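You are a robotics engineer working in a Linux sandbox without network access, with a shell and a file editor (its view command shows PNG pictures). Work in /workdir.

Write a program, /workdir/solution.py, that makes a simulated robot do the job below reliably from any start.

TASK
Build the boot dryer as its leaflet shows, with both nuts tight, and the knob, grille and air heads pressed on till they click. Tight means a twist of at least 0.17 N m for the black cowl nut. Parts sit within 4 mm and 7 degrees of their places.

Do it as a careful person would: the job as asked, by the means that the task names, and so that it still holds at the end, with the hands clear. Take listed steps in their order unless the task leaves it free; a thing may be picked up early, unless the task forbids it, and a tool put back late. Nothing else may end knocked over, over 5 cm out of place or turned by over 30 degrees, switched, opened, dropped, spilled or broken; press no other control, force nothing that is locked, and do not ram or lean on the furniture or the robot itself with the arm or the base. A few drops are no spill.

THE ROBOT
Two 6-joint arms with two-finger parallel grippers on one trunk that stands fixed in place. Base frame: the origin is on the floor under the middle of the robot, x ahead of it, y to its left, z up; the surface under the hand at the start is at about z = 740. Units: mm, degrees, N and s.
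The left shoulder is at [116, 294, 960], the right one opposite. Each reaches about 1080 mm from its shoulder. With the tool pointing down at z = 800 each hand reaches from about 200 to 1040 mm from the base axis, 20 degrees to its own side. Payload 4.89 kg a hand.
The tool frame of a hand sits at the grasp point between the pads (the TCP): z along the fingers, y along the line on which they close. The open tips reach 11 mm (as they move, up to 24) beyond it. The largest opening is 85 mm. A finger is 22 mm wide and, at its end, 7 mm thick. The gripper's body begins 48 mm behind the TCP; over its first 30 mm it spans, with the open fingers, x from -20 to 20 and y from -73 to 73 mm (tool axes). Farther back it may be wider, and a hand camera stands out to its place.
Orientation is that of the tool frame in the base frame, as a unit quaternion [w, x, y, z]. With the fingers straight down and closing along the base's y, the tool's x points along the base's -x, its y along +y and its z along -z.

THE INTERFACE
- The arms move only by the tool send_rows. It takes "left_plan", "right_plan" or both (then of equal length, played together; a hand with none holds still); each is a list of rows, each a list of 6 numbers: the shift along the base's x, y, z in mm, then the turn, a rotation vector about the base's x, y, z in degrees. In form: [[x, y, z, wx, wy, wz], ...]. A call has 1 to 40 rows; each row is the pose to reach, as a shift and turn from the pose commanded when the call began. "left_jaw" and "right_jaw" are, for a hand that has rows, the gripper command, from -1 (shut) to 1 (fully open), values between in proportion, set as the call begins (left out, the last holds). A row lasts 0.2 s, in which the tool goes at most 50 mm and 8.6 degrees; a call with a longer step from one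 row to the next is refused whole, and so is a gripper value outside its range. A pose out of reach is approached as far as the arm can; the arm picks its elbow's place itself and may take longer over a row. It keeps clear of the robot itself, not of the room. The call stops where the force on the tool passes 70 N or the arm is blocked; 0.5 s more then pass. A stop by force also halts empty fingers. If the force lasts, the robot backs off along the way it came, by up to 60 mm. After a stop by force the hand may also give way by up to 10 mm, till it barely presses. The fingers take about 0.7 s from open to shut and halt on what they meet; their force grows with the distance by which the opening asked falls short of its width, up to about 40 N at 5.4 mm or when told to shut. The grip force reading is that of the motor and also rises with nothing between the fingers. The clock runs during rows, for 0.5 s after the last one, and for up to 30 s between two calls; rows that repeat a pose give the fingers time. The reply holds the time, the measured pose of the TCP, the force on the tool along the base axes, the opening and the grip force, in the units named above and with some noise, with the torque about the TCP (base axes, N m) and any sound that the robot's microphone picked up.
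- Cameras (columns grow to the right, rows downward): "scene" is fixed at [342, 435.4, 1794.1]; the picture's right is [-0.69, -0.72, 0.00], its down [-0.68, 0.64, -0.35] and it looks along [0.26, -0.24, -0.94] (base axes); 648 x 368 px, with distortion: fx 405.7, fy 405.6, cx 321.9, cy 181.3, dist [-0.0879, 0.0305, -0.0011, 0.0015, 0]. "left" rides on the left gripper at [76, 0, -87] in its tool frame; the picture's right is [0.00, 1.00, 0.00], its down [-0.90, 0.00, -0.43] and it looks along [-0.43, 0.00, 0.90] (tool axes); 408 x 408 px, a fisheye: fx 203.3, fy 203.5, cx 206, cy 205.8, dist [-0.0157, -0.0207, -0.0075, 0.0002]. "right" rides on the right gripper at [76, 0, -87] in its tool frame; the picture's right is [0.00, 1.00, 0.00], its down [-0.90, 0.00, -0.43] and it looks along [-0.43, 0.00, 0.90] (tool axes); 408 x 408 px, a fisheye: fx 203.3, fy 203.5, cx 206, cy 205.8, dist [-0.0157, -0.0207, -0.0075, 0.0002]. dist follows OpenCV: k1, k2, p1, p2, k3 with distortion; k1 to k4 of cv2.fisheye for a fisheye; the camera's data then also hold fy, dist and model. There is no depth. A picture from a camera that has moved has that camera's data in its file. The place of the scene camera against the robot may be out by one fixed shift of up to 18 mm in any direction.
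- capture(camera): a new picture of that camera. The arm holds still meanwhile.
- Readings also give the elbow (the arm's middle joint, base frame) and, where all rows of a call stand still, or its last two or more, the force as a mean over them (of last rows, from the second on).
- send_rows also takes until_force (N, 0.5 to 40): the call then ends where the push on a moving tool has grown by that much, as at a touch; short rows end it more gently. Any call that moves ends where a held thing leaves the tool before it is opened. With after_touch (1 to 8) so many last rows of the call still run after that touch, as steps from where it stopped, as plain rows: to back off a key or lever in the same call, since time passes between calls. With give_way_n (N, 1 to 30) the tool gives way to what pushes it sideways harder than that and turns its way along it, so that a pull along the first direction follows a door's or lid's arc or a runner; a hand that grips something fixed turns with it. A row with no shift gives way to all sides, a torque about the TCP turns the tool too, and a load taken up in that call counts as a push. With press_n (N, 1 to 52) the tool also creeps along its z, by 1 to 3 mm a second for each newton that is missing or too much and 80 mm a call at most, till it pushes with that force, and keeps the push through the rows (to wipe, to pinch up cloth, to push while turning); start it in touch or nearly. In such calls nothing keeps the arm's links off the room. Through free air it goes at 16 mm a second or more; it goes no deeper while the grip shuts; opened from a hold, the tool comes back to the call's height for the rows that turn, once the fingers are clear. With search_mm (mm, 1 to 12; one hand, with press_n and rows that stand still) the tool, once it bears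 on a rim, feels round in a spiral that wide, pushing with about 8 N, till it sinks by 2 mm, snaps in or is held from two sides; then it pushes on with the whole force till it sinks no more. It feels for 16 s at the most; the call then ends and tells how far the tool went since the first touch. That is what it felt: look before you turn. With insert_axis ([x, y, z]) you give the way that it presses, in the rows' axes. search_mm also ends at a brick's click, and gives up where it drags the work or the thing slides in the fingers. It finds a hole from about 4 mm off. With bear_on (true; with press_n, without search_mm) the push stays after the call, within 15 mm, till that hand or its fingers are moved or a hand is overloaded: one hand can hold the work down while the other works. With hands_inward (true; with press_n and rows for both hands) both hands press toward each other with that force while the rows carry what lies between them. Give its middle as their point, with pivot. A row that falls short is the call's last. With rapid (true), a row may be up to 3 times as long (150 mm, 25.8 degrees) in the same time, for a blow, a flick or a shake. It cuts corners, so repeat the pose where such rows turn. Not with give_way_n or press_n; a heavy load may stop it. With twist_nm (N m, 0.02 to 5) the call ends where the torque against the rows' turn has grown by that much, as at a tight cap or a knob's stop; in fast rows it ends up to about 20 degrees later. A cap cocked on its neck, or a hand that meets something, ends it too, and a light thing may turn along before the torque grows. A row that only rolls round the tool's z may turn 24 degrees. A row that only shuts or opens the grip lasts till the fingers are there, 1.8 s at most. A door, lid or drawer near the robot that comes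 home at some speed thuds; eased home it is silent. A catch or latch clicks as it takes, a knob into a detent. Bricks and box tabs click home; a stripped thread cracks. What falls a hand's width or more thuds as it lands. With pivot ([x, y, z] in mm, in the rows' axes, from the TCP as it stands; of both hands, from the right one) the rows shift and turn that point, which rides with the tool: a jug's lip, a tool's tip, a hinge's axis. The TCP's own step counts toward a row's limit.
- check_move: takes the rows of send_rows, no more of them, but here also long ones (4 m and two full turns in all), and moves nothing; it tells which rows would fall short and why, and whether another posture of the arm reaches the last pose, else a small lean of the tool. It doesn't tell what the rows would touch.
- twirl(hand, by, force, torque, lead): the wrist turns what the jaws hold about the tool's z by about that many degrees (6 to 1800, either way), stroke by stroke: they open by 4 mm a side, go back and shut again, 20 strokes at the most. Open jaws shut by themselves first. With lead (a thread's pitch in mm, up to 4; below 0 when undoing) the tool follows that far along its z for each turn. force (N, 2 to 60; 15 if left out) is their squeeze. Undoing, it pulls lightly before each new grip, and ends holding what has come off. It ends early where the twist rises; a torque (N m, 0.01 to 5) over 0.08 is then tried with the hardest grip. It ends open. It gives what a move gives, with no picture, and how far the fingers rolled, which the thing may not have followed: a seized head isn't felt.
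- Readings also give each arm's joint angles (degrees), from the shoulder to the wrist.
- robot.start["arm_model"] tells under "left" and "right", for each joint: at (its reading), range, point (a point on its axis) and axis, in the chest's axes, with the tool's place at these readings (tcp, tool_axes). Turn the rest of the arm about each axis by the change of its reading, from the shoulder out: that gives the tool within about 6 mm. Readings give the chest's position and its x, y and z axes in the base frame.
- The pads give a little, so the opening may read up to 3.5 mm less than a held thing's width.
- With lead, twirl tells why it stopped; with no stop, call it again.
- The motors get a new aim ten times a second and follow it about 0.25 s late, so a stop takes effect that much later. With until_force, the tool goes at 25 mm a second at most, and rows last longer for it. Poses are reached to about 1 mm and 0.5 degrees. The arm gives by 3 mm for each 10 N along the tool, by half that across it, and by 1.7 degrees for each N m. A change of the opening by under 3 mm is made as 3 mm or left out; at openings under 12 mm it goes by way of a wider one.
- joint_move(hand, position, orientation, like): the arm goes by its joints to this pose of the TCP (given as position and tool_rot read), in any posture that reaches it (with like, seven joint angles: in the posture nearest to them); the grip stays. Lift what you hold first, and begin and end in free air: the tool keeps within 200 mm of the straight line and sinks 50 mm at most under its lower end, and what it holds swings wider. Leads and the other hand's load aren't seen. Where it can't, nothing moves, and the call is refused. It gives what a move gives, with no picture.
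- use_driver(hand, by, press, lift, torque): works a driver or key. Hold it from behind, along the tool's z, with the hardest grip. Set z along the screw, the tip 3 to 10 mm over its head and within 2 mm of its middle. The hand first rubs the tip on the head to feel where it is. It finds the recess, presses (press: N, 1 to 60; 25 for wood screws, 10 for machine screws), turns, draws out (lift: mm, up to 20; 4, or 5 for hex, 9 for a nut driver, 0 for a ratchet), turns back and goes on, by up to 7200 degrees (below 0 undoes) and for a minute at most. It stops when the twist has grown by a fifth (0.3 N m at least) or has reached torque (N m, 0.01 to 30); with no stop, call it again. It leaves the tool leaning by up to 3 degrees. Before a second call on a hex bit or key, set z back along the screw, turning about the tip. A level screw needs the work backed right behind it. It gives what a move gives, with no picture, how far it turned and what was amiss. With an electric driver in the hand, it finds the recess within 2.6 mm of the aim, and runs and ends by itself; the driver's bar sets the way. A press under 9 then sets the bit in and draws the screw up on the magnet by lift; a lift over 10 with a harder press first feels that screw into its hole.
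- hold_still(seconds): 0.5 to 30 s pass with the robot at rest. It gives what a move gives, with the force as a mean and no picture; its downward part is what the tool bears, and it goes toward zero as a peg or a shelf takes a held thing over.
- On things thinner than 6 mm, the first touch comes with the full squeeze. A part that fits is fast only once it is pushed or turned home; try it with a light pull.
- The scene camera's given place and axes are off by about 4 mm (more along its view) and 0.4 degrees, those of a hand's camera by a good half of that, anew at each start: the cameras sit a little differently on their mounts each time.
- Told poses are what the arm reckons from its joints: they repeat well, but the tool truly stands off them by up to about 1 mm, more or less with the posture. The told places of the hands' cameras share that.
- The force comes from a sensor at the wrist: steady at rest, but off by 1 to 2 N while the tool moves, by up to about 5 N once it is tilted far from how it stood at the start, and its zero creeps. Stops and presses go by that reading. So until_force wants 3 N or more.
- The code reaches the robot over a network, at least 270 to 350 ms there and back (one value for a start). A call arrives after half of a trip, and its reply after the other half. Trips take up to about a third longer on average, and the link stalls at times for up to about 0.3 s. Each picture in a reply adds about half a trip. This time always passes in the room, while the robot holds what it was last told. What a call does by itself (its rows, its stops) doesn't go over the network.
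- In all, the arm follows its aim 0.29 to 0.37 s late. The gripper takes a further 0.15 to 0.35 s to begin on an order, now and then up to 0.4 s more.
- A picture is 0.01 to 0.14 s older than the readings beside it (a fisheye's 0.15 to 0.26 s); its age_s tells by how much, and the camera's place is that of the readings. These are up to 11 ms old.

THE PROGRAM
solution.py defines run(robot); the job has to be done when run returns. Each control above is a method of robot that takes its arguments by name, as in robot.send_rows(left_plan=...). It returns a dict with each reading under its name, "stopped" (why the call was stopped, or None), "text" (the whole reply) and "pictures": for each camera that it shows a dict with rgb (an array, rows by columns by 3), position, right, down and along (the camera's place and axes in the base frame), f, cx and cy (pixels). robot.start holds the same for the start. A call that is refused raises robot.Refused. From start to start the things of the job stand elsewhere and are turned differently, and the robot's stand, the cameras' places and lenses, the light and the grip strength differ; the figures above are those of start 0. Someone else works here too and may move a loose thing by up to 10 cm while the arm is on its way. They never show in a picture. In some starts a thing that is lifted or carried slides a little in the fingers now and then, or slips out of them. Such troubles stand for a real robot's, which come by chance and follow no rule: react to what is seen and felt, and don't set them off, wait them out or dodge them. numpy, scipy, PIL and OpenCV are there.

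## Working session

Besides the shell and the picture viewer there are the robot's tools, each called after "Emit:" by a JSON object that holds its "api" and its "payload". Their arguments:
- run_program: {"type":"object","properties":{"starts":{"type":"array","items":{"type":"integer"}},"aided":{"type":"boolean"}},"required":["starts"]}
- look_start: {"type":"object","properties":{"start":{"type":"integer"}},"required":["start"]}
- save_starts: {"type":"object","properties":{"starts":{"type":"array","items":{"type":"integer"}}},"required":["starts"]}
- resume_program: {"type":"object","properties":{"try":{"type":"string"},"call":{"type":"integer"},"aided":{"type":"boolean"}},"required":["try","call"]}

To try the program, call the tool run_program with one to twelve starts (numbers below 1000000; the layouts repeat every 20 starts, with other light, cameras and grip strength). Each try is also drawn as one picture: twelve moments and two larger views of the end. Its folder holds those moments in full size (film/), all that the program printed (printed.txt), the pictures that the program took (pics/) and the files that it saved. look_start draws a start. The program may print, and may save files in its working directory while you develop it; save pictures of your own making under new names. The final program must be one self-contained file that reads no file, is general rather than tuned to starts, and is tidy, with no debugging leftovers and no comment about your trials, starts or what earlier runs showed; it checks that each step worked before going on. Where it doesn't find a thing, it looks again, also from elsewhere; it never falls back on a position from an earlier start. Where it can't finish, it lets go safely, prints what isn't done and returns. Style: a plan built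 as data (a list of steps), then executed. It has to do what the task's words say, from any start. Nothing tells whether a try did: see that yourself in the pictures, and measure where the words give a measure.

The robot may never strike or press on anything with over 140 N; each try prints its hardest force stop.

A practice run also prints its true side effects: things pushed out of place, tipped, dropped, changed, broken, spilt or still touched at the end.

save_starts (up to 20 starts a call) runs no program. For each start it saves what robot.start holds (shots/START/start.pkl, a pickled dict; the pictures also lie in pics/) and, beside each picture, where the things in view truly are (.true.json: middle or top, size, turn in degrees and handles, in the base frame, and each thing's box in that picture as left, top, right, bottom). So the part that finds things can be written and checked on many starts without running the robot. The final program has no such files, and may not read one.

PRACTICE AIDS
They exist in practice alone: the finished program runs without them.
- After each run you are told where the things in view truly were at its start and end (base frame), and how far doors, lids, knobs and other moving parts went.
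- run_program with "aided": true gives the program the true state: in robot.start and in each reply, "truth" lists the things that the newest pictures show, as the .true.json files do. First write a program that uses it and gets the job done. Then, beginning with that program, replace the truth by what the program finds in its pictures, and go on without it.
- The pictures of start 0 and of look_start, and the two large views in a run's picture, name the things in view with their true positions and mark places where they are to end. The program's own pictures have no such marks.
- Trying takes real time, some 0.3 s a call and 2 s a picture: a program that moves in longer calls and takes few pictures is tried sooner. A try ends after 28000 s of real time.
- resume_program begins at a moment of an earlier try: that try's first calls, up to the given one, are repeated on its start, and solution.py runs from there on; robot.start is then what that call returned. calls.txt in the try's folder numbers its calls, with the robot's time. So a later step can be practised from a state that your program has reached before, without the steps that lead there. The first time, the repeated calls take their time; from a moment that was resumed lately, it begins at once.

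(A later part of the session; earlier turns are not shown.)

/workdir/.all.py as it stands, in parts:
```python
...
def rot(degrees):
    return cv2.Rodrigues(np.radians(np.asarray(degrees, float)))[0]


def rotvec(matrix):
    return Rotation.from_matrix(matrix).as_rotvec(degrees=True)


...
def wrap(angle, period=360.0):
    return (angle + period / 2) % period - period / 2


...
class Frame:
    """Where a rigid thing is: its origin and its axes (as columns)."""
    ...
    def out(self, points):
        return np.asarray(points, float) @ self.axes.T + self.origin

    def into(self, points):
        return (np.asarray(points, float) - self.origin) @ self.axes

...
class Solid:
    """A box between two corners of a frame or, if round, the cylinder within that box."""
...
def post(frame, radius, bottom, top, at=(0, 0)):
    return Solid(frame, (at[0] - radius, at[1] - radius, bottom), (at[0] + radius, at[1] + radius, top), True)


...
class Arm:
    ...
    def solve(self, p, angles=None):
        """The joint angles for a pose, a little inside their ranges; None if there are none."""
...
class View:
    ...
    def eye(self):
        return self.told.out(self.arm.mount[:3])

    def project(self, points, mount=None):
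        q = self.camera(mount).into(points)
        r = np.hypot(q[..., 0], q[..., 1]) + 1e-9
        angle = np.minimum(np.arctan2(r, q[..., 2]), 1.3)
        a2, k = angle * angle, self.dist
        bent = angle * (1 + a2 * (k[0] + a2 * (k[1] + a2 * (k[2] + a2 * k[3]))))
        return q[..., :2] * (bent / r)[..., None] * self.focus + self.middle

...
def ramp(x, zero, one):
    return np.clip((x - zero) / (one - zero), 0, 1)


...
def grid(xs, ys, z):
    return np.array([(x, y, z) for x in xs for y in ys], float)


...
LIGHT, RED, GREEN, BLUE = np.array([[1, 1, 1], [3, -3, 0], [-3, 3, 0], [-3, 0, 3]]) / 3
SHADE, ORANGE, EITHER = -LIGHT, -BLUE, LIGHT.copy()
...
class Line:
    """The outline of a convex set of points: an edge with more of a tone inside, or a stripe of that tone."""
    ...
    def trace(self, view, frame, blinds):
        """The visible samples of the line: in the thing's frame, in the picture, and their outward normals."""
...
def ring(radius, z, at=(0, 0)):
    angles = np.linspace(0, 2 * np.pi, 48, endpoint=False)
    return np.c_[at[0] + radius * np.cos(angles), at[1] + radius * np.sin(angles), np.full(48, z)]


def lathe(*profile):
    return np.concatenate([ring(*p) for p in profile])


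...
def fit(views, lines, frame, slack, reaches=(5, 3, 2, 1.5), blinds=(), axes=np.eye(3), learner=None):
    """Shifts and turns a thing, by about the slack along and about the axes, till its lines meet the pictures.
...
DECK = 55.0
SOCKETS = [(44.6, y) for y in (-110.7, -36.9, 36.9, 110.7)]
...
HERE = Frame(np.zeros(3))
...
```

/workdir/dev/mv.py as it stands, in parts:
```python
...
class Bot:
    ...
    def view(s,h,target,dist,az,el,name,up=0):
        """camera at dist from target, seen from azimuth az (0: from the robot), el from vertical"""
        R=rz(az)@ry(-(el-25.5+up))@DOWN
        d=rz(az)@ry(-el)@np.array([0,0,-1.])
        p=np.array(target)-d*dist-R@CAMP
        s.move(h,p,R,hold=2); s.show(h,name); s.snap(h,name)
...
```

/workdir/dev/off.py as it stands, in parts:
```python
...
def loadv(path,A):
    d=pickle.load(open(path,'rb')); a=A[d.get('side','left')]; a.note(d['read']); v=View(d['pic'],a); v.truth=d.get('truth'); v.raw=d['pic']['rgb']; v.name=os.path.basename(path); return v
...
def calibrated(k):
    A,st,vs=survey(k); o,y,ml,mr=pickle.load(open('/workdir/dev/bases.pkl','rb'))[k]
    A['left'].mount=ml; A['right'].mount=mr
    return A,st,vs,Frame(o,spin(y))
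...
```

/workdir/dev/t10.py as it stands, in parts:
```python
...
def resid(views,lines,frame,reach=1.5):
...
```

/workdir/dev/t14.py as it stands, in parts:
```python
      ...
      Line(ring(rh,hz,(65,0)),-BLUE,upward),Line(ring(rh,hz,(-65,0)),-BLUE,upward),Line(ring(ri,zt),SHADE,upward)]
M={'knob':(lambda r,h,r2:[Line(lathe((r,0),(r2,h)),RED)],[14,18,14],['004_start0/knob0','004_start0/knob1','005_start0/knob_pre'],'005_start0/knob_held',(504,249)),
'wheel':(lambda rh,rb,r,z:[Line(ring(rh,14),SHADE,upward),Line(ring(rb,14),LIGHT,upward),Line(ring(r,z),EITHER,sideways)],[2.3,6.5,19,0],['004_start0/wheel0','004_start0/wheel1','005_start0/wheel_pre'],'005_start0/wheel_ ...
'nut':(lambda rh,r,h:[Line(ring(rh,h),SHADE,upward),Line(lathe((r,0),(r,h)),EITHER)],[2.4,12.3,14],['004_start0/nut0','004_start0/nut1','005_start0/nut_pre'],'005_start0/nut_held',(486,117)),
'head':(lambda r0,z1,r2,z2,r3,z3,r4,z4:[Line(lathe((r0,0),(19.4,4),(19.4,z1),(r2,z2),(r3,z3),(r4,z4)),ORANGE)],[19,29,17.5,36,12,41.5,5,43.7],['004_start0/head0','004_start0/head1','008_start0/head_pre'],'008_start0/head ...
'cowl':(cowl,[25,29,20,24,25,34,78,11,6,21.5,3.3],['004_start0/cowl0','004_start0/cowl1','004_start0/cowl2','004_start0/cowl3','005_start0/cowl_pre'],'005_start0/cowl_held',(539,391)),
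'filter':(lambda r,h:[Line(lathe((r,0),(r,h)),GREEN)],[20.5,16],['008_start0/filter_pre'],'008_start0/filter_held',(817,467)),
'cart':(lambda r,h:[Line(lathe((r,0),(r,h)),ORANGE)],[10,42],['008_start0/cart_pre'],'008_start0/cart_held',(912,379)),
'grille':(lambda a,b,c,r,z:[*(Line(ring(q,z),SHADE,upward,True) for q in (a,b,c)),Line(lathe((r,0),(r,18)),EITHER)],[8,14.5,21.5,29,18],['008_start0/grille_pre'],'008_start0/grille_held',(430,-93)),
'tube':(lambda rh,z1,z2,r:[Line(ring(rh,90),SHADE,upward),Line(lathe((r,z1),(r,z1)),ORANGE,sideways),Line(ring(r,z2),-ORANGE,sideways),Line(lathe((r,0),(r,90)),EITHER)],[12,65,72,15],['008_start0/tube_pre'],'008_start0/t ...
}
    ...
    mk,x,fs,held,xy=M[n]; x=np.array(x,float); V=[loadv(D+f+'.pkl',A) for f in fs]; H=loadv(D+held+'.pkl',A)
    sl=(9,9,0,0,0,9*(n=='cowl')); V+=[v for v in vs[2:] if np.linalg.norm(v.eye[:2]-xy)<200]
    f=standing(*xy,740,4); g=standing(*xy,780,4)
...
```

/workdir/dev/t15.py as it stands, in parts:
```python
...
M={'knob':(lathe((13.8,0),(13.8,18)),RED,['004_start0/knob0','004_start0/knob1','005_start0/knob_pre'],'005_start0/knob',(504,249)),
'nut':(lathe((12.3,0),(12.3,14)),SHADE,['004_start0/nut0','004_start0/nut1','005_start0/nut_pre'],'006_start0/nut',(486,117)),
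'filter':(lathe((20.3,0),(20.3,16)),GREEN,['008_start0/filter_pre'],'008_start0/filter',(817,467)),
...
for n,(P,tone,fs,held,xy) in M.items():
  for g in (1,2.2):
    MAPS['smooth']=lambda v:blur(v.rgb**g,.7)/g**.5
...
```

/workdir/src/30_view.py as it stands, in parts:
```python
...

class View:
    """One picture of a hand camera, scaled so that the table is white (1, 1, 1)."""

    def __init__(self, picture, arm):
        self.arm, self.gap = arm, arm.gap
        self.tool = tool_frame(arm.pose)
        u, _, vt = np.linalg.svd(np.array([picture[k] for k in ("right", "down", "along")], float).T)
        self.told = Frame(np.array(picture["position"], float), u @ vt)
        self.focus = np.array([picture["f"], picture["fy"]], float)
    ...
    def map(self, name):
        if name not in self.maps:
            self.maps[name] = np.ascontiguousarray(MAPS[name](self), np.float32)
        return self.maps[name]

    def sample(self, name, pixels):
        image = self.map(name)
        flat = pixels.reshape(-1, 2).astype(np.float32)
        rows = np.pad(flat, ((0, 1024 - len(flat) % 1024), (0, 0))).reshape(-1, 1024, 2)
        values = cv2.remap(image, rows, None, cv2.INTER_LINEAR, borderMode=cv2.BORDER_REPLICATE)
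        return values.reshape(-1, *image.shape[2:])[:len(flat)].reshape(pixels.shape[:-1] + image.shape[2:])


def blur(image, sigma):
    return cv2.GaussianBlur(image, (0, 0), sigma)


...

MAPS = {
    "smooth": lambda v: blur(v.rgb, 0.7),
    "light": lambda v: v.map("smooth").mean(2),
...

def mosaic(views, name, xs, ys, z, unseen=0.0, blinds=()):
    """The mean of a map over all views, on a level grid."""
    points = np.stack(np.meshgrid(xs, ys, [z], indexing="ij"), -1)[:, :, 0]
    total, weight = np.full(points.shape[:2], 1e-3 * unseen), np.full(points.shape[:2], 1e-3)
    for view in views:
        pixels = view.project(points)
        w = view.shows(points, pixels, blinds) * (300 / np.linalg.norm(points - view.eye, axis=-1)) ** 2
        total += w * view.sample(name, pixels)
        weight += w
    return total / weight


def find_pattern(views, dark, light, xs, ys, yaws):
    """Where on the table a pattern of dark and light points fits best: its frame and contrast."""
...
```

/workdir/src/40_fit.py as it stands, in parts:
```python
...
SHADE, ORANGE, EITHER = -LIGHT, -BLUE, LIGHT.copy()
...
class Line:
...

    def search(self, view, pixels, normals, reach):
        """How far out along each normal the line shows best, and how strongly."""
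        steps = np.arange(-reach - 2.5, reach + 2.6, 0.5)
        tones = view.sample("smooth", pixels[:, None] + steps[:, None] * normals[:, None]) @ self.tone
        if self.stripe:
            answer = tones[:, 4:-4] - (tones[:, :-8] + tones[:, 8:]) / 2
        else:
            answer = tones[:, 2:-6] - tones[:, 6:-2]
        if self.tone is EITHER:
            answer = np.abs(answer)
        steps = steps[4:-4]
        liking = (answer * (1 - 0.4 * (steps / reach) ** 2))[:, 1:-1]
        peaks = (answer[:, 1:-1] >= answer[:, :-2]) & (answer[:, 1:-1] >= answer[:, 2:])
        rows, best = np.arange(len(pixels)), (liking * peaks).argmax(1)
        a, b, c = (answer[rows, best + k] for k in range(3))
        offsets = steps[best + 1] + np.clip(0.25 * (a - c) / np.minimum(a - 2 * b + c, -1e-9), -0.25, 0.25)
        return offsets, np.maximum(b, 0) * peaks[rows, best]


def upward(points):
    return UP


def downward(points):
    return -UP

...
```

View /workdir/pics/a.png

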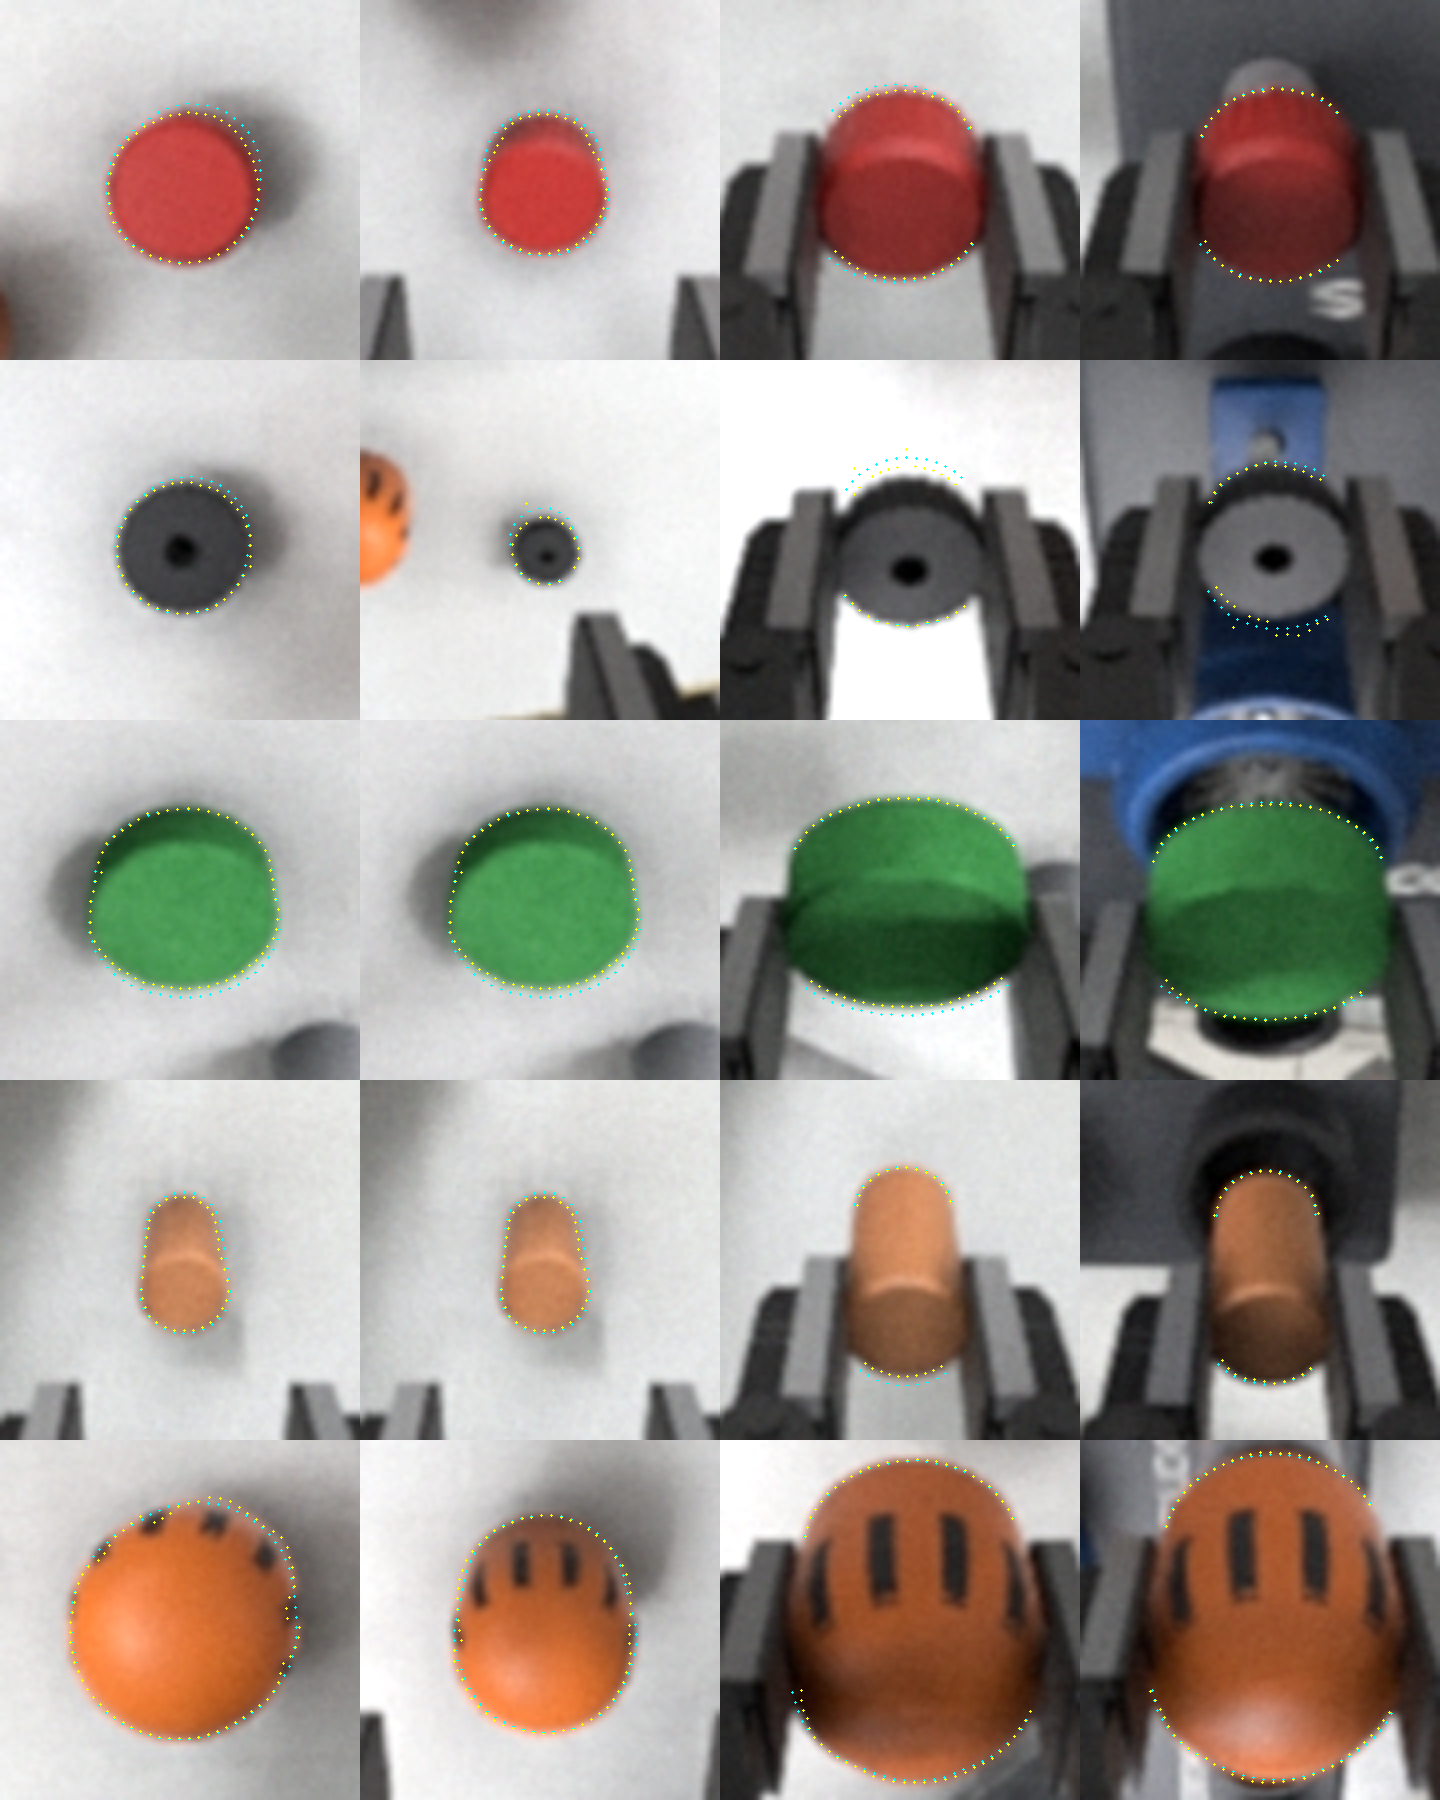

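```bash
cd /workdir && python - <<'E'
p='src/40_fit.py'; s=open(p).read()
a=s.index('    def search('); b=s.index('def upward')
s=s[:a]+'''    def search(self, view, pixels, normals, reach):
        """How far out along each normal the line shows best, and how strongly."""
        steps = np.arange(-reach - 3, reach + 3.1, 0.5)
        colours = view.sample("smooth", pixels[:, None] + steps[:, None] * normals[:, None])
        tones = colours @ self.tone
        if self.stripe:
            answer = tones[:, 4:-4] - (tones[:, :-8] + tones[:, 8:]) / 2
        else:
            answer = tones[:, 2:-6] - tones[:, 6:-2]
        if self.tone is EITHER:
            answer = np.abs(answer)
        peaks = answer[:, 2:-2] * ((answer[:, 2:-2] >= answer[:, 1:-3]) & (answer[:, 2:-2] >= answer[:, 3:-1]))
        best = (peaks * (1 - 0.4 * (steps[6:-6] / reach) ** 2)).argmax(1)
        rows, near = np.arange(len(pixels))[:, None], best[:, None] + np.arange(13)
        if self.stripe:
            profile = tones[rows, near][:, 3:-3]
            profile = profile - profile.min(1, keepdims=True)
        else:
            light = colours[rows, near] ** GAMMA
            profile = ((light[:, 2:-4] - light[:, 4:-2]) * (light[:, 3] - light[:, 9])[:, None]).sum(2)
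        crest = np.maximum(profile - 0.6 * profile.max(1, keepdims=True), 0) + 1e-12
        return (crest * steps[near[:, 3:-3]]).sum(1) / crest.sum(1), np.maximum(peaks[rows[:, 0], best], 0)


'''+s[b:]
open(p,'w').write(s)
p='src/30_view.py'; s=open(p).read()
s=s.replace('''"smooth": lambda v: blur(v.rgb, 0.7),''','''"smooth": lambda v: blur(v.rgb ** GAMMA, 0.6) ** (1 / GAMMA),''').replace('''class View:''','''GAMMA = 2.2


class View:''')
open(p,'w').write(s)
E
cd dev; sed -i 's/for g in (1,2.2):/for g in (1,):/; /MAPS\[.smooth.\]=/d; s/lathe((12.3,0),(12.3,14))/lathe((7,0),(12.3,5),(12.3,14))/' t15.py; python t15.py; python t10.py | head -8
```

```text
knob 1 [504.2 248.6 740. ] [502.9 249.9 780. ] -0.10/0.38/0.19 -0.59/0.16/0.18 -0.04/0.13/0.13 [-1.2  0.1 28.8] [-2.6  0.  31.1] [-1.7  0.9 31.1]
nut 1 [486.3 117.  740. ] [487.4 116.2 780. ] 0.13/0.23/0.32 0.04/0.12/0.49 -0.02/0.15/0.16 [-1.2  0.8 27.5] [-1.2  0.8 27.4] [-1.   0.6 27.7]
filter 1 [816.4 466.9 740. ] [815.8 468.8 780. ] -0.40/0.28/0.15 -0.00/0.10/0.11 -0.06/0.17/0.13 [ 5.6  0.  32.2] [ 4.5  0.  34.8] [ 4.6  0.8 34.2]
cart 1 [911.9 379.1 740. ] [911.1 378.9 780. ] -0.09/0.13/0.20 -0.59/0.15/0.20 0.01/0.10/0.11 [ 0.6  0.3 53.2] [-0.9  0.4 55.7] [ 0.2  0.6 52.9]
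head 1 [516.  181.8 740. ] [515.3 182.7 780. ] 0.63/0.43/0.18 0.40/0.26/0.19 -0.01/0.21/0.23 [-0.3  0.8 30. ] [ 0.6  0.7 28.4] [ 0.7  0.5 28.6]
0 [673.48 148.83 740.19] -0.22 [-0.85  1.49 -3.7   0.11  0.08  0.03] [ 2.4 -0.   2.6  0.2 -0.1  0.1] 0.22/0.26/0.29 -0.13/0.24/0.46 -0.08/0.31/0.17 0.51/0.50/0.1 0.4 0.4
1 [673.05 149.29 740.41] -0.09 [ 0.49  1.28  1.71  0.27 -0.1  -0.04] [ 4.4  1.7 -0.8 -0.1  0.1 -0.1] 0.22/0.28/0.26 -0.16/0.26/0.47 -0.05/0.22/0.17 0.51/0.47/0.1 0.3 0.4
2 [574.16 149.75 741.01] -0.04 [ 1.53  0.51 -1.19 -0.16 -0.08 -0.06] [ 0.8  1.9  0.5 -0.1 -0.1 -0.1] 0.24/0.29/0.33 -0.13/0.28/0.60 -0.12/0.29/0.20 0.46/0.39/0.1 0.3 0.4
3 [474.08 299.91 740.32] -0.04 [ 2.3   0.45  0.52  0.12 -0.01 -0.02] [ 2.9  2.5  1.2 -0.3 -0.   0.1] 0.19/0.25/0.33 -0.13/0.29/0.56 -0.16/0.29/0.21 0.60/0.40/0.1 0.3 0.4
4 [622.96 150.42 740.78] -0.01 [ 0.91  1.61  0.46 -0.01 -0.11 -0.02] [ 4.5  1.5  2.6  0.  -0.2  0.1] 0.23/0.25/0.27 -0.03/0.27/0.38 -0.13/0.23/0.16 0.51/0.48/0.1 0.3 0.4
5 [523.14 148.88 740.5 ] -0.11 [ 1.14  1.49 -4.5   0.11  0.02 -0.21] [ 0.4 -0.  -5.6 -0.   0.   0. ] 0.27/0.25/0.32 -0.08/0.24/0.56 -0.07/0.22/0.20 0.58/0.49/0.1 0.3 0.4
6 [673.82 199.05 740.47] -0.07 [ 1.3   1.74 -3.6  -0.07  0.04 -0.03] [ 1.5  0.6  2.8  0.1 -0.1  0.1] 0.28/0.28/0.35 -0.09/0.30/0.55 -0.04/0.24/0.21 0.55/0.42/0.1 0.3 0.4
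7 [522.27 148.56 740.61] -0.21 [ 0.98  2.83  1.    0.13  0.12 -0.2 ] [-0.   0.7 -1.   0.  -0.1  0. ] 0.26/0.30/0.35 -0.10/0.30/0.60 -0.21/0.26/0.21 0.58/0.42/0.1 0.3 0.4
```

View /workdir/pics/a.png

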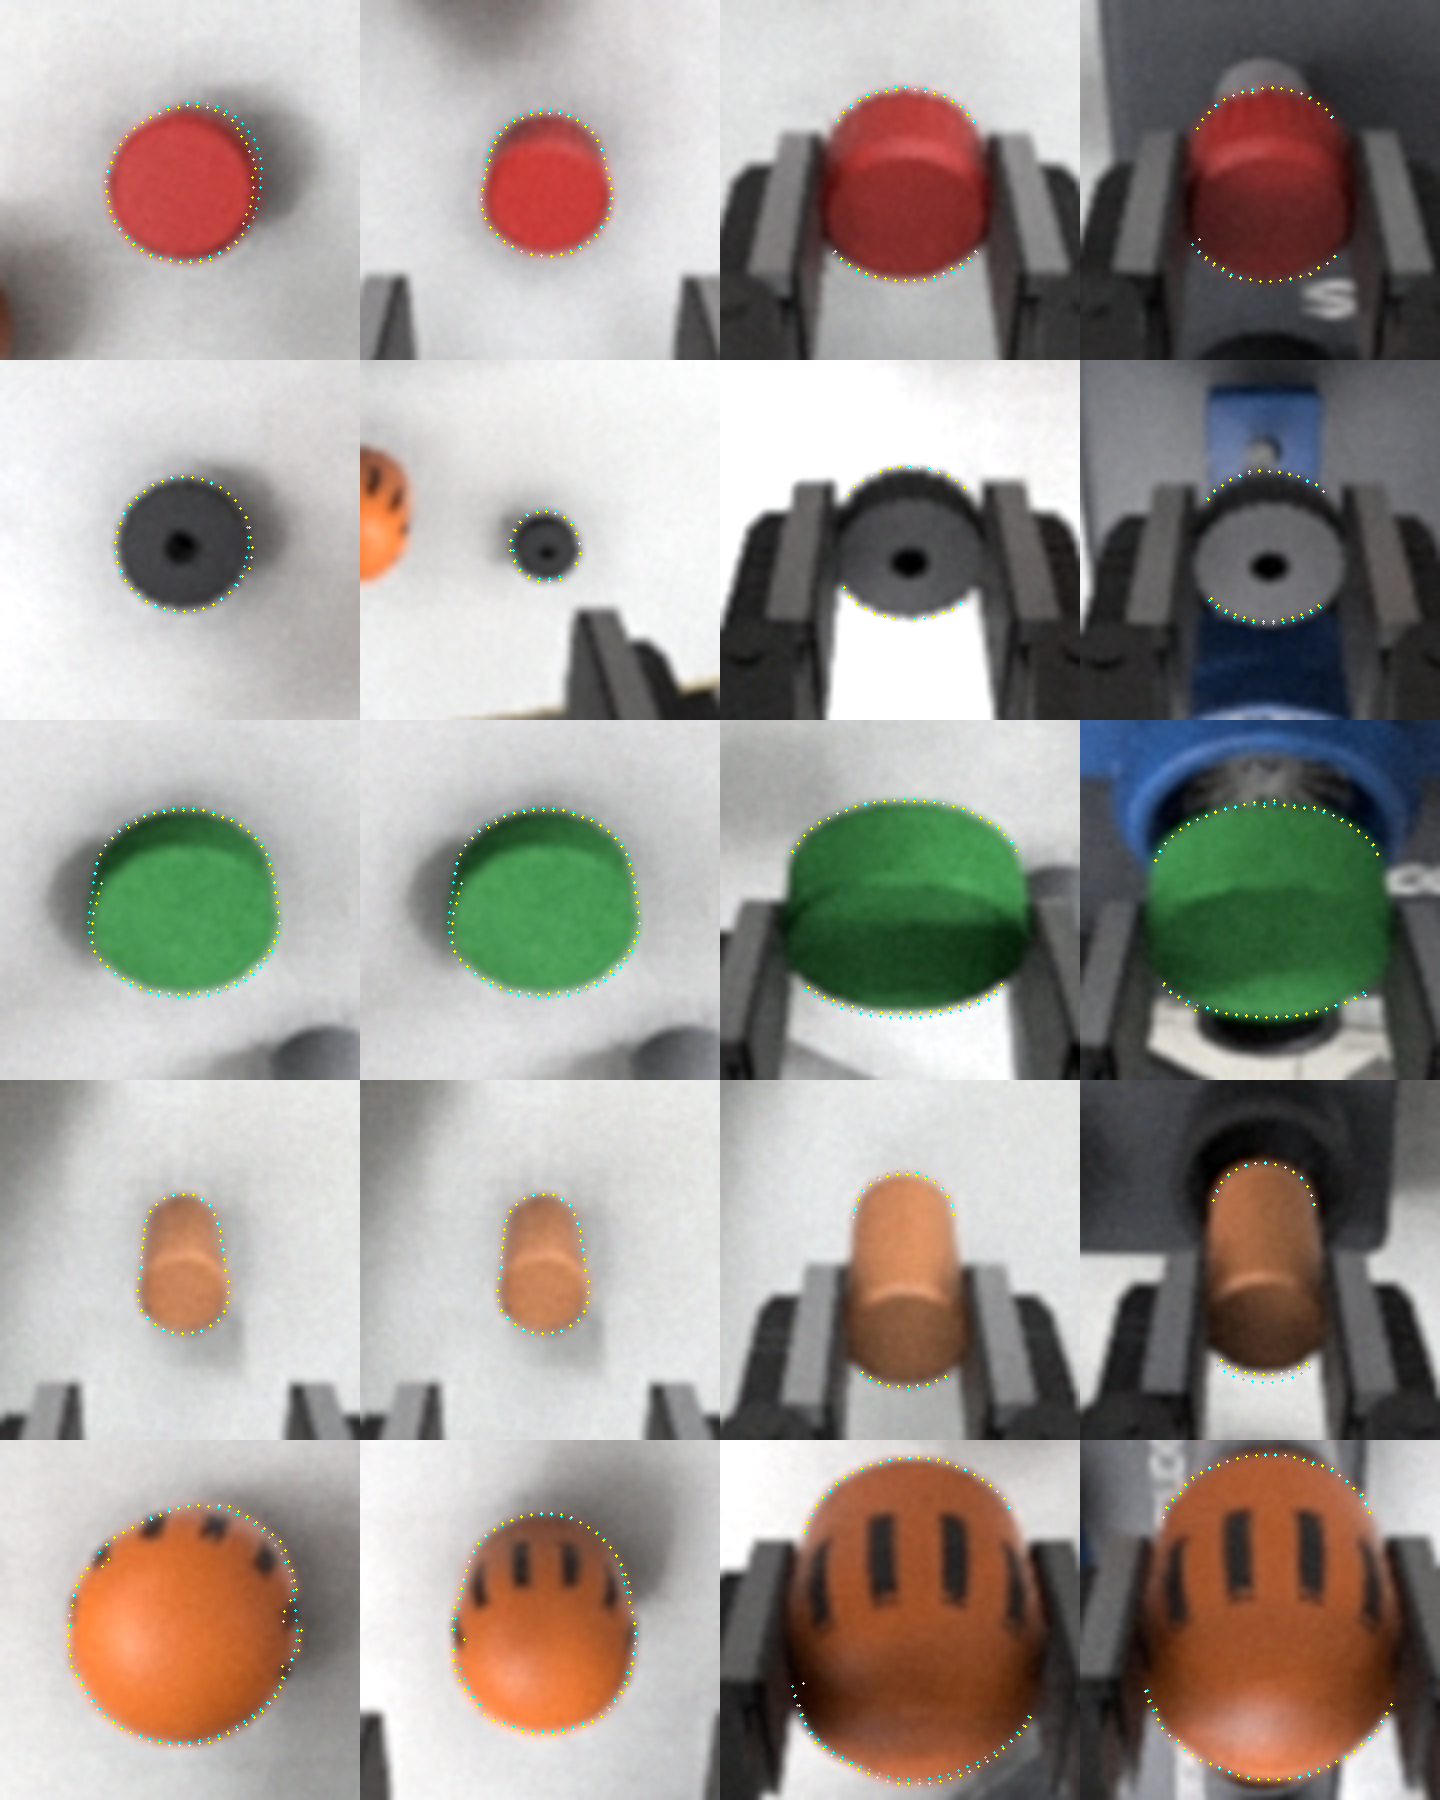

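```bash
cd /workdir/dev && cat > t16.py <<'E'
from off import *
from t10 import resid
def mk(hx,hy,hz,kx,ky,kr,kz,fx,fy,fr,sx,sy,sp,sr,sz,ty,tp):
    S=[(sx,sy+(i-1.5)*sp) for i in range(4)]
    return [Line(np.concatenate([ring(3,hz,p) for p in grid((3-hx,hx-3),(3-hy,hy-3),0)]),SHADE,unless=tuple(post(HERE,22,DECK,84,p) for p in SOCKETS)),
      Line(ring(kr,kz,(kx,ky)),LIGHT),Line(ring(fr,kz,(fx,fy)),LIGHT),*(Line(ring(sr,sz,p),SHADE) for p in S),
      *(Line(lathe((2,60,(fx,ty+s*tp)),(2,77,(fx,ty+s*tp))),LIGHT) for s in (-1,1))]
x=np.array([78.9,143.8,53.5,-39.75,-111.7,9.1,57,-39.75,35.2,6.1,44.6,0,73.8,15.5,83,35.2,65])
S=[]
for k in (0,3,7,11,14,18):
    A,st,vs,B=calibrated(k); V=vs[6:]
    if k==0: V=V+[loadv(f'/workdir/runs/004_start0/a{j}.pkl',A) for j in range(22)]
    S.append([A,V,B])
for it in range(4):
    J=[];R=[];W=[]
    for s in S:
        A,V,B=s; B=s[2]=fit(V,mk(*x),B,(20,20,.1,0,0,5),(2,1.5),learner=A['left'])
        Ls=[mk(*x)]+[mk(*(x+.05*e)) for e in np.eye(len(x))]
        for v in V:
          for i,l in enumerate(Ls[0]):
            p,px,n,_=l.trace(v,B,())
            if not len(p): continue
            o,g=l.search(v,px,n,1.5); near=np.linalg.norm(p[:,None]-l.points[None],axis=2).argmin(1); base=v.project(B.out(l.points[near]))
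            J.append(np.stack([((v.project(B.out(L[i].points[near]))-base)*n).sum(1)/.05 for L in Ls[1:]],1)); R.append(o); W.append(ramp(g,.015,.08)/(1+(o/.5)**2))
    J=np.concatenate(J);R=np.concatenate(R);W=np.concatenate(W); x=x+np.linalg.solve(J.T*W@J+np.eye(len(x))*.1,J.T@(W*R)); print(x.round(2).tolist())
for A,V,B in S: print(B.origin.round(2),round(B.yaw,2),A['left'].mount.round(2),resid(V,mk(*x),B))
E
python t16.py
```

```text
[79.2, 144.04, 53.22, -39.59, -111.59, 8.95, 57.52, -39.75, 35.39, 5.92, 44.68, -0.04, 73.8, 15.77, 82.59, 35.11, 65.15]
[79.37, 144.21, 52.98, -39.63, -111.64, 8.92, 57.7, -39.81, 35.43, 5.9, 44.7, -0.08, 73.8, 15.91, 82.41, 35.01, 65.31]
[79.48, 144.35, 52.76, -39.69, -111.7, 8.91, 57.82, -39.87, 35.41, 5.89, 44.7, -0.11, 73.81, 15.98, 82.34, 34.92, 65.46]
[79.56, 144.46, 52.58, -39.74, -111.75, 8.91, 57.9, -39.93, 35.37, 5.9, 44.69, -0.14, 73.82, 16.02, 82.32, 34.85, 65.57]
[673.89 149.23 740.01] -0.19 [-1.39  0.87 -4.03 -0.02  0.2   0.06] -0.01/0.21/0.31 -0.01/0.21/0.42 0.01/0.25/0.18 0.29/0.39/0.15 0.10/0.30/0.11 -0.02/0.37/0.10 -0.16/0.34/0.10 0.13/0.44/0.19 0.05/0.48/0.29
[474.26 299.94 740.32] -0.13 [1.99 0.05 0.21 0.08 0.01 0.09] 0.04/0.19/0.35 -0.04/0.14/0.58 0.04/0.11/0.19 0.47/0.43/0.17 0.22/0.28/0.13 -0.08/0.31/0.10 -0.23/0.26/0.10 0.09/0.27/0.29 0.07/0.19/0.36
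[522.45 148.68 740.61] -0.27 [ 0.75  2.47  0.74  0.09  0.14 -0.11] 0.09/0.17/0.37 0.01/0.12/0.64 -0.04/0.15/0.21 0.29/0.37/0.17 0.19/0.24/0.14 -0.10/0.20/0.11 -0.25/0.29/0.11 -0.06/0.44/0.35 0.07/0.29/0.44
[574.09 199.   740.92] -0.12 [-0.63 -1.04  0.41 -0.19 -0.12  0.34] 0.05/0.16/0.37 -0.05/0.13/0.66 0.02/0.14/0.19 0.37/0.41/0.17 0.26/0.31/0.13 -0.03/0.31/0.11 -0.13/0.32/0.10 -0.07/0.36/0.28 0.08/0.29/0.45
[573.27 198.86 740.36] -0.16 [ 2.61  2.35  1.48  0.01 -0.11 -0.01] 0.07/0.18/0.33 0.08/0.19/0.50 0.07/0.18/0.19 0.26/0.42/0.16 0.14/0.27/0.14 -0.12/0.27/0.11 -0.32/0.18/0.11 0.05/0.30/0.34 0.19/0.39/0.43
[672.82 249.37 740.92] -0.09 [ 1.86 -0.54 -2.47  0.09  0.09  0.06] 0.10/0.22/0.32 -0.06/0.13/0.64 0.03/0.19/0.19 0.19/0.39/0.16 0.10/0.26/0.13 -0.10/0.26/0.11 -0.09/0.28/0.10 -0.14/0.37/0.34 0.15/0.20/0.40
```

```bash
cd /workdir && cat > src/50_things.py <<'E'
# ------------------------------------------------------------------ the dryer

DECK = 55.0
SOCKETS = [(44.8, y) for y in (-110.8, -36.9, 36.9, 110.8)]
SHAFT, SPINDLE = (-39.8, -111.8), (-39.9, 35.2)
STUDS = [(-39.9, -29.8), (-39.9, 100.2)]
HERE = Frame(np.zeros(3))

BASE_LINES = [
    Line(np.concatenate([ring(3, 52.5, p) for p in grid((-76.6, 76.6), (-141.5, 141.5), 0)]), SHADE,
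         unless=tuple(post(HERE, 22, DECK, 84, p) for p in SOCKETS)),
    Line(ring(8.9, 57.7, SHAFT), LIGHT), Line(ring(5.9, 57.7, SPINDLE), LIGHT),
    *(Line(ring(16, 82.3, p), SHADE, weight=0.4) for p in SOCKETS)]
E
cd dev; python t10.py | cut -c1-130 | head -4
python - <<'E'
s=open('t14.py').read()
s=s.replace("'nut':(lambda rh,r,h:[Line(ring(rh,h),SHADE,upward),Line(lathe((r,0),(r,h)),EITHER)],[2.4,12.3,14],['004_start0/nut0','004_start0/nut1','005_start0/nut_pre'],'005_start0/nut_held'","'nut':(lambda rh,r,h,z:[Line(ring(rh,h),SHADE,upward),Line(lathe((6,0),(r,z),(r,h)),EITHER)],[2.4,12.3,14,5],['004_start0/nut0','004_start0/nut1','005_start0/nut_pre','006_start0/nut_pre'],'006_start0/nut_held'")
s=s.replace("lambda r,h,r2:[Line(lathe((r,0),(r2,h)),RED)],[14,18,14]","lambda r,r2:[Line(lathe((r,0),(13.9,1.5),(13.9,16.5),(r2,18)),RED)],[13,13]")
s=s.replace("lambda r,h:[Line(lathe((r,0),(r,h)),GREEN)],[20.5,16]","lambda r,r2:[Line(lathe((r,0),(r2,16)),GREEN)],[20.3,20.3]")
s=s.replace("lambda r,h:[Line(lathe((r,0),(r,h)),ORANGE)],[10,42]","lambda r,r2:[Line(lathe((r,0),(10,1.5),(10,40.5),(r2,42)),ORANGE)],[9,9]")
s=s.replace("lambda rh,z1,z2,r:[Line(ring(rh,90),SHADE,upward),Line(lathe((r,z1),(r,z1)),ORANGE,sideways),Line(ring(r,z2),-ORANGE,sideways),Line(lathe((r,0),(r,90)),EITHER)],[12,65,72,15]","lambda rh,z1,r:[Line(ring(rh,90),SHADE,upward),Line(ring(15,z1),ORANGE,sideways,True),Line(lathe((r,0),(r,90)),EITHER)],[12,68,15]")
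s=s.replace("V+=[v for v in vs[2:] if np.linalg.norm(v.eye[:2]-xy)<200]","V+=[v for v in vs[2:] if np.linalg.norm(v.eye[:2]-xy)<200]")
open('t14.py','w').write(s)
E
(python t14.py knob wheel nut head filter > /tmp/o1 &  python t14.py cowl cart grille tube > /tmp/o2; wait; cat /tmp/o1 /tmp/o2)
```

```text
0 [673.74 149.1  739.71] -0.21 [-0.98  0.9  -3.75  0.02  0.11  0.04] [ 2.   0.2  2.9  0.2 -0.1  0. ] 0.08/0.22/0.29 0.03/0.19/0.46
1 [673.37 149.53 739.87] -0.06 [ 0.29  0.79  1.87  0.21 -0.05 -0.04] [ 3.8  1.3 -0.4 -0.1  0.1 -0.1] 0.11/0.23/0.27 0.01/0.16/0.47
2 [574.4  150.03 740.04] -0.03 [ 1.1  -0.2  -0.53 -0.21  0.   -0.04] [ 0.4  1.3  0.5 -0.1 -0.2 -0.1] 0.08/0.16/0.33 0.00/0.15/0.61
3 [474.23 300.21 739.21] -0.01 [ 1.96 -0.5   1.16  0.04  0.07 -0.02] [ 2.4  2.2  2.2 -0.3  0.   0. ] 0.08/0.20/0.34 -0.03/0.19/0.5
[673.87247494 149.23150902 739.38350001] [-1.22  1.06 -3.36  0.08  0.17  0.05]
knob [12.6 13.2] [504.1 248.8 740. ] [502.8 249.4 780. ] 10 
    0.04/0.27/0.19 
    0.08/0.13/0.17 
    -0.04/0.14/0.26
wheel [ 3.6  7.2 18.7 -0.3] [469.   28.8 740. ] [469.7  29.9 780. ] 7 
    -0.13/0.26/0.37 -0.02/0.25/0.18 0.18/0.13/0.18 
    -0.33/0.17/0.22 -0.13/0.35/0.10 -0.39/0.28/0.21 
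    -0.42/0.23/0.28 0.37/0.20/0.20 0.53/0.33/0.20
nut [ 3.3 12.3 14.7  5.5] [485.8 117.3 740. ] [487.4 116.8 780. ] 10 
    -0.02/0.19/0.11 -0.01/0.24/0.34 
    -0.10/0.11/0.19 -0.22/0.27/0.48 
    -0.06/0.16/0.11 0.07/0.16/0.37
head [19.1 29.  17.6 36.5 12.6 42.3  5.2 43.6] [515.4 182.3 740. ] [514.7 183.4 780. ] 9 
    0.08/0.20/0.19 
    -0.10/0.10/0.19 
    -0.09/0.27/0.28
filter [20.2 23.6] [816.2 466.8 740. ] [816.1 468.4 780. ] 1 
    0.04/0.11/0.00 
    0.01/0.08/0.11 
    -
[673.87247494 149.23150902 739.38350001] [-1.22  1.06 -3.36  0.08  0.17  0.05]
cowl [24.7 28.9 21.  24.8 24.9 34.1 77.5 10.4  7.4 21.1  3.5] [539.5 390.7 740. ] [539.5 391.5 780. ] 7 
    0.06/0.49/0.15 -0.01/0.39/0.18 -0.16/0.37/0.12 0.10/0.59/0.16 0.17/0.39/0.13 
    -0.24/0.14/0.10 0.60/0.29/0.19 - -0.56/0.91/0.19 -0.05/0.27/0.09 
    0.08/0.35/0.18 0.42/0.12/0.19 -0.08/0.38/0.11 -0.24/0.45/0.11 -0.29/0.24/0.14
cart [9.7 9.3] [911.9 379.2 740. ] [911.  378.8 780. ] 1 
    0.20/0.11/0.20 
    -0.03/0.07/0.20 
    -
grille [ 7.7 13.5 20.1 28.6 18.4] [430.1 -92.9 740. ] [430.2 -91.3 780. ] 2 
    0.07/0.11/0.19 0.27/0.10/0.27 0.09/0.08/0.35 0.19/0.37/0.07 
    -0.13/0.36/0.17 -0.20/0.26/0.21 -0.37/0.15/0.22 -0.37/0.48/0.19 
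    0.13/0.12/0.06 0.07/0.21/0.06 -0.04/0.20/0.15 0.13/0.32/0.15
tube [12.4 68.3 14.9] [769.9 350.2 740. ] [770.4 351.3 780. ] 2 
    -0.08/0.24/0.35 0.13/0.04/0.14 0.28/0.20/0.06 
    0.64/0.61/0.19 0.04/0.14/0.10 -0.42/0.31/0.12 
    -0.12/0.17/0.39 0.08/0.07/0.14 -0.14/0.41/0.05
```

```bash
cd /workdir && python - <<'E'
p='src/30_view.py'; s=open(p).read()
a=s.index('MAPS = {'); b=s.index('def mosaic')
s=s[:a]+'''def tinted(view, hue, spread):
    hsv = view.map("hsv")
    return (ramp(np.abs(wrap(hsv[..., 0] - hue)), spread + 6, spread)
            * ramp(hsv[..., 1], 0.2, 0.36) * ramp(hsv[..., 2], 0.1, 0.18))


def slotted(view):
    slots = cv2.morphologyEx(view.map("light"), cv2.MORPH_BLACKHAT, np.ones((5, 5), np.uint8))
    return ramp(blur(slots, 1.5), 0.012, 0.045) * ramp(view.map("hsv")[..., 1], 0.3, 0.2)


MAPS = {
    "smooth": lambda v: blur(v.rgb ** GAMMA, 0.6) ** (1 / GAMMA),
    "light": lambda v: v.map("smooth").mean(2),
    "hsv": lambda v: cv2.cvtColor(v.map("smooth"), cv2.COLOR_RGB2HSV),
    "dark": lambda v: ramp(v.map("light"), 0.68, 0.42),
    "black": lambda v: v.map("dark") * ramp(np.ptp(v.map("smooth"), axis=2), 0.16, 0.08),
    "red": lambda v: tinted(v, 0, 9),
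    "orange": lambda v: tinted(v, 23, 10),
    "green": lambda v: tinted(v, 128, 25),
    "blue": lambda v: tinted(v, 215, 15),
    "slotted": slotted,
}


'''+s[b:]
open(p,'w').write(s)
E
cat >> src/50_things.py <<'E'


def block(x, y, bottom, top):
    return np.r_[grid((-x, x), (-y, y), bottom), grid((-x, x), (-y, y), top)]


@dataclass(eq=False)
class Kind:
    """A kind of part. Its frame stands in the middle of its foot; tips is where the finger tips go."""
    name: str
    count: int
    radius: float
    height: float
    tips: float
    look: str
    patch: float
    lines: list
    arms: float = 0.0


def tube(name, height):
    return Kind(name, 2, 15, height, height - 28, "black", 11,
                [Line(ring(12.4, height), SHADE, upward), Line(ring(15, height - 21.7), ORANGE, sideways, True),
                 Line(lathe((14.9, 0), (14.9, height)), EITHER, weight=0.4)])


KNOB = Kind("heat knob", 1, 14, 18, 5, "red", 13,
            [Line(lathe((12.6, 0), (13.9, 1.5), (13.9, 16.5), (13.2, 18)), RED)])
WHEEL = Kind("fan wheel", 1, 19, 14, 3, "slotted", 17,
             [Line(ring(3.3, 14), SHADE, upward, weight=2), Line(ring(7.2, 14), LIGHT, upward),
              Line(ring(18.7, 0), EITHER, sideways)])
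COWL = Kind("fan cowl", 1, 29, 34, 13, "blue", 28,
            [Line(lathe((24.7, 0), (28.9, 21), (28.9, 24.8), (24.9, 34)), BLUE,
                  unless=(Solid(HERE, (-79, -12, 0), (79, 12, 7)),)),
             Line(block(77.7, 10.7, 0, 6.5), BLUE, unless=(post(HERE, 30, 0, 34),)),
             Line(ring(21.1, 34), SHADE, upward, weight=0.4)], arms=78)
NUT = Kind("cowl nut", 2, 12.5, 14, 3, "black", 11,
           [Line(ring(3.2, 14), SHADE, upward, weight=2), Line(lathe((6, 0), (12.3, 5.2), (12.3, 14)), EITHER)])
FILTER = Kind("dust filter", 1, 20.5, 16, 8, "green", 19, [Line(lathe((20.2, 0), (20.2, 16)), GREEN)])
GRILLE = Kind("fan grille", 1, 29, 18, 5, "slotted", 24,
              [*(Line(ring(r, 18), SHADE, upward, True) for r in (7.7, 13.6, 20.1)),
               Line(lathe((28.7, 0), (28.7, 18)), EITHER, weight=0.4)])
CARTRIDGE = Kind("cedar cartridge", 4, 10, 42, 30, "orange", 9,
                 [Line(lathe((9.6, 0), (10, 1.5), (10, 40.5), (9.3, 42)), ORANGE)])
SHORT_TUBE, LONG_TUBE = tube("short air tube", 90), tube("long air tube", 140)
HEAD = Kind("air head", 4, 19.5, 44, 8, "orange", 17,
            [Line(lathe((19.1, 0), (19.4, 4), (19.4, 29), (17.6, 36.5), (12.6, 42), (5.2, 43.8)), ORANGE)])
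KINDS = [KNOB, WHEEL, COWL, NUT, FILTER, GRILLE, CARTRIDGE, SHORT_TUBE, LONG_TUBE, HEAD]

SHEET = Frame(np.zeros(3), rot([0, -60, 0]))
LEAFLET_DARK = SHEET.out(np.r_[grid((28, 50), np.linspace(-180, -72, 6), 0), grid((40,), (10, 25, 40), 0)])
LEAFLET_LIGHT = SHEET.out(np.r_[grid((10,), np.linspace(-180, -72, 4), 0), grid((28, 50, 75), (-197, -50, -25, 80), 0)])
LEAFLET_LINES = [Line(SHEET.out(grid((19, 87), (-188, -64), 0)), SHADE)]
E
cat > dev/t17.py <<'E'
from off import *
from t10 import resid
R={}
for k in range(20):
    A,st,vs,B=calibrated(k); t=time.time(); bl=[Solid(B,(-81,-146,0),(81,146,55)),Solid(B,(24,-132,0),(66,132,83))]
    f,sc=find_pattern(vs,LEAFLET_DARK.round(),LEAFLET_LIGHT.round(),B.origin[0]+np.arange(90,400,4.),B.origin[1]+np.arange(-300,300,4.),range(-30,31,2))
    g=fit(vs,LEAFLET_LINES,f,(20,20,0,0,0,5),blinds=bl); h=fit(vs,LEAFLET_LINES,g,(20,20,5,0,5,5),blinds=bl)
    print(k,B.into(f.origin).round(),round(f.yaw),round(sc,2),B.into(g.origin).round(),round(g.yaw,1),B.into(h.origin).round(),round(h.yaw,1),rotvec(h.axes)[1].round(1),resid(vs,LEAFLET_LINES,g),round(time.time()-t,1))
    R[k]=(g.origin,g.yaw)
pickle.dump(R,open('leaf.pkl','wb'))
E
cd dev; python t17.py
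```

```text
0 [154. -43.   0.] -16 1.0 [153. -39.   0.] -15.3 [152. -39.  -0.] -15.5 2.0 0.26/0.17/0.40 1.6
1 [142.  20.   0.] 4 1.0 [140.  22.   0.] 3.1 [138.  22.   1.] 3.3 2.0 0.26/0.19/0.44 1.6
2 [174. -20.  -0.] -4 1.0 [175. -14.  -0.] -5.1 [173. -14.   0.] -5.2 2.6 0.29/0.21/0.49 1.5
3 [154.  68.   1.] 0 0.89 [152.  73.   1.] 0.5 [150.  72.   2.] 0.6 2.2 0.27/0.15/0.49 1.5
4 [154.  16.   0.] 2 1.0 [157.  13.   0.] 0.3 [156.  13.   1.] 0.5 2.0 0.27/0.17/0.40 1.5
5 [150. -16.   0.] -4 1.0 [150. -17.   0.] -4.5 [149. -17.   1.] -4.4 2.2 0.28/0.19/0.49 1.5
6 [170.  32.   0.] 2 1.0 [166.  29.   0.] 3.8 [164.  29.   2.] 4.1 2.7 0.33/0.21/0.53 1.5
7 [170.   4.   1.] 6 1.0 [167.   9.   1.] 5.4 [165.   8.   2.] 5.8 2.6 0.27/0.21/0.55 1.5
8 [174.  40.   1.] -8 1.0 [170.  42.   1.] -8.8 [169.  42.   1.] -9.0 2.4 0.23/0.20/0.48 1.6
9 [162. -20.   0.] 10 1.0 [162. -19.   0.] 8.6 [160. -19.   2.] 8.9 1.8 0.23/0.19/0.50 1.5
10 [122.  16.  -0.] 6 1.0 [121.  19.  -0.] 4.7 [119.  19.   1.] 4.8 2.3 0.33/0.21/0.50 1.6
11 [182.  12.   0.] 2 1.0 [181.  10.   0.] 2.2 [178.   9.   2.] 2.3 2.6 0.32/0.21/0.54 1.6
12 [166.  16.   0.] -4 1.0 [166.  17.   0.] -5.0 [165.  17.   1.] -5.2 2.7 0.34/0.20/0.53 1.6
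13 [130. -44.   0.] 4 1.0 [126. -43.   0.] 4.6 [124. -44.   1.] 4.9 2.3 0.31/0.21/0.52 1.5
14 [130.  16.   1.] 4 1.0 [131.  16.   1.] 3.2 [129.  16.   1.] 3.5 2.1 0.26/0.19/0.52 1.6
15 [182. -60.   1.] -6 1.0 [182. -58.   1.] -7.3 [180. -58.   1.] -7.5 3.3 0.35/0.22/0.55 1.6
16 [142. -72.   0.] 4 1.0 [142. -70.   0.] 2.5 [140. -71.   1.] 2.8 2.2 0.27/0.20/0.52 1.6
17 [186.  20.   0.] -6 1.0 [181.  22.   0.] -5.4 [179.  22.   1.] -5.5 2.7 0.32/0.22/0.55 1.5
18 [190. -36.  -0.] -2 1.0 [187. -32.  -0.] -2.4 [185. -32.   1.] -2.3 2.7 0.29/0.21/0.51 1.5
19 [142.   0.   0.] 0 0.91 [144.   1.   0.] -0.1 [142.   1.   1.] -0.1 2.2 0.23/0.21/0.52 1.5
```

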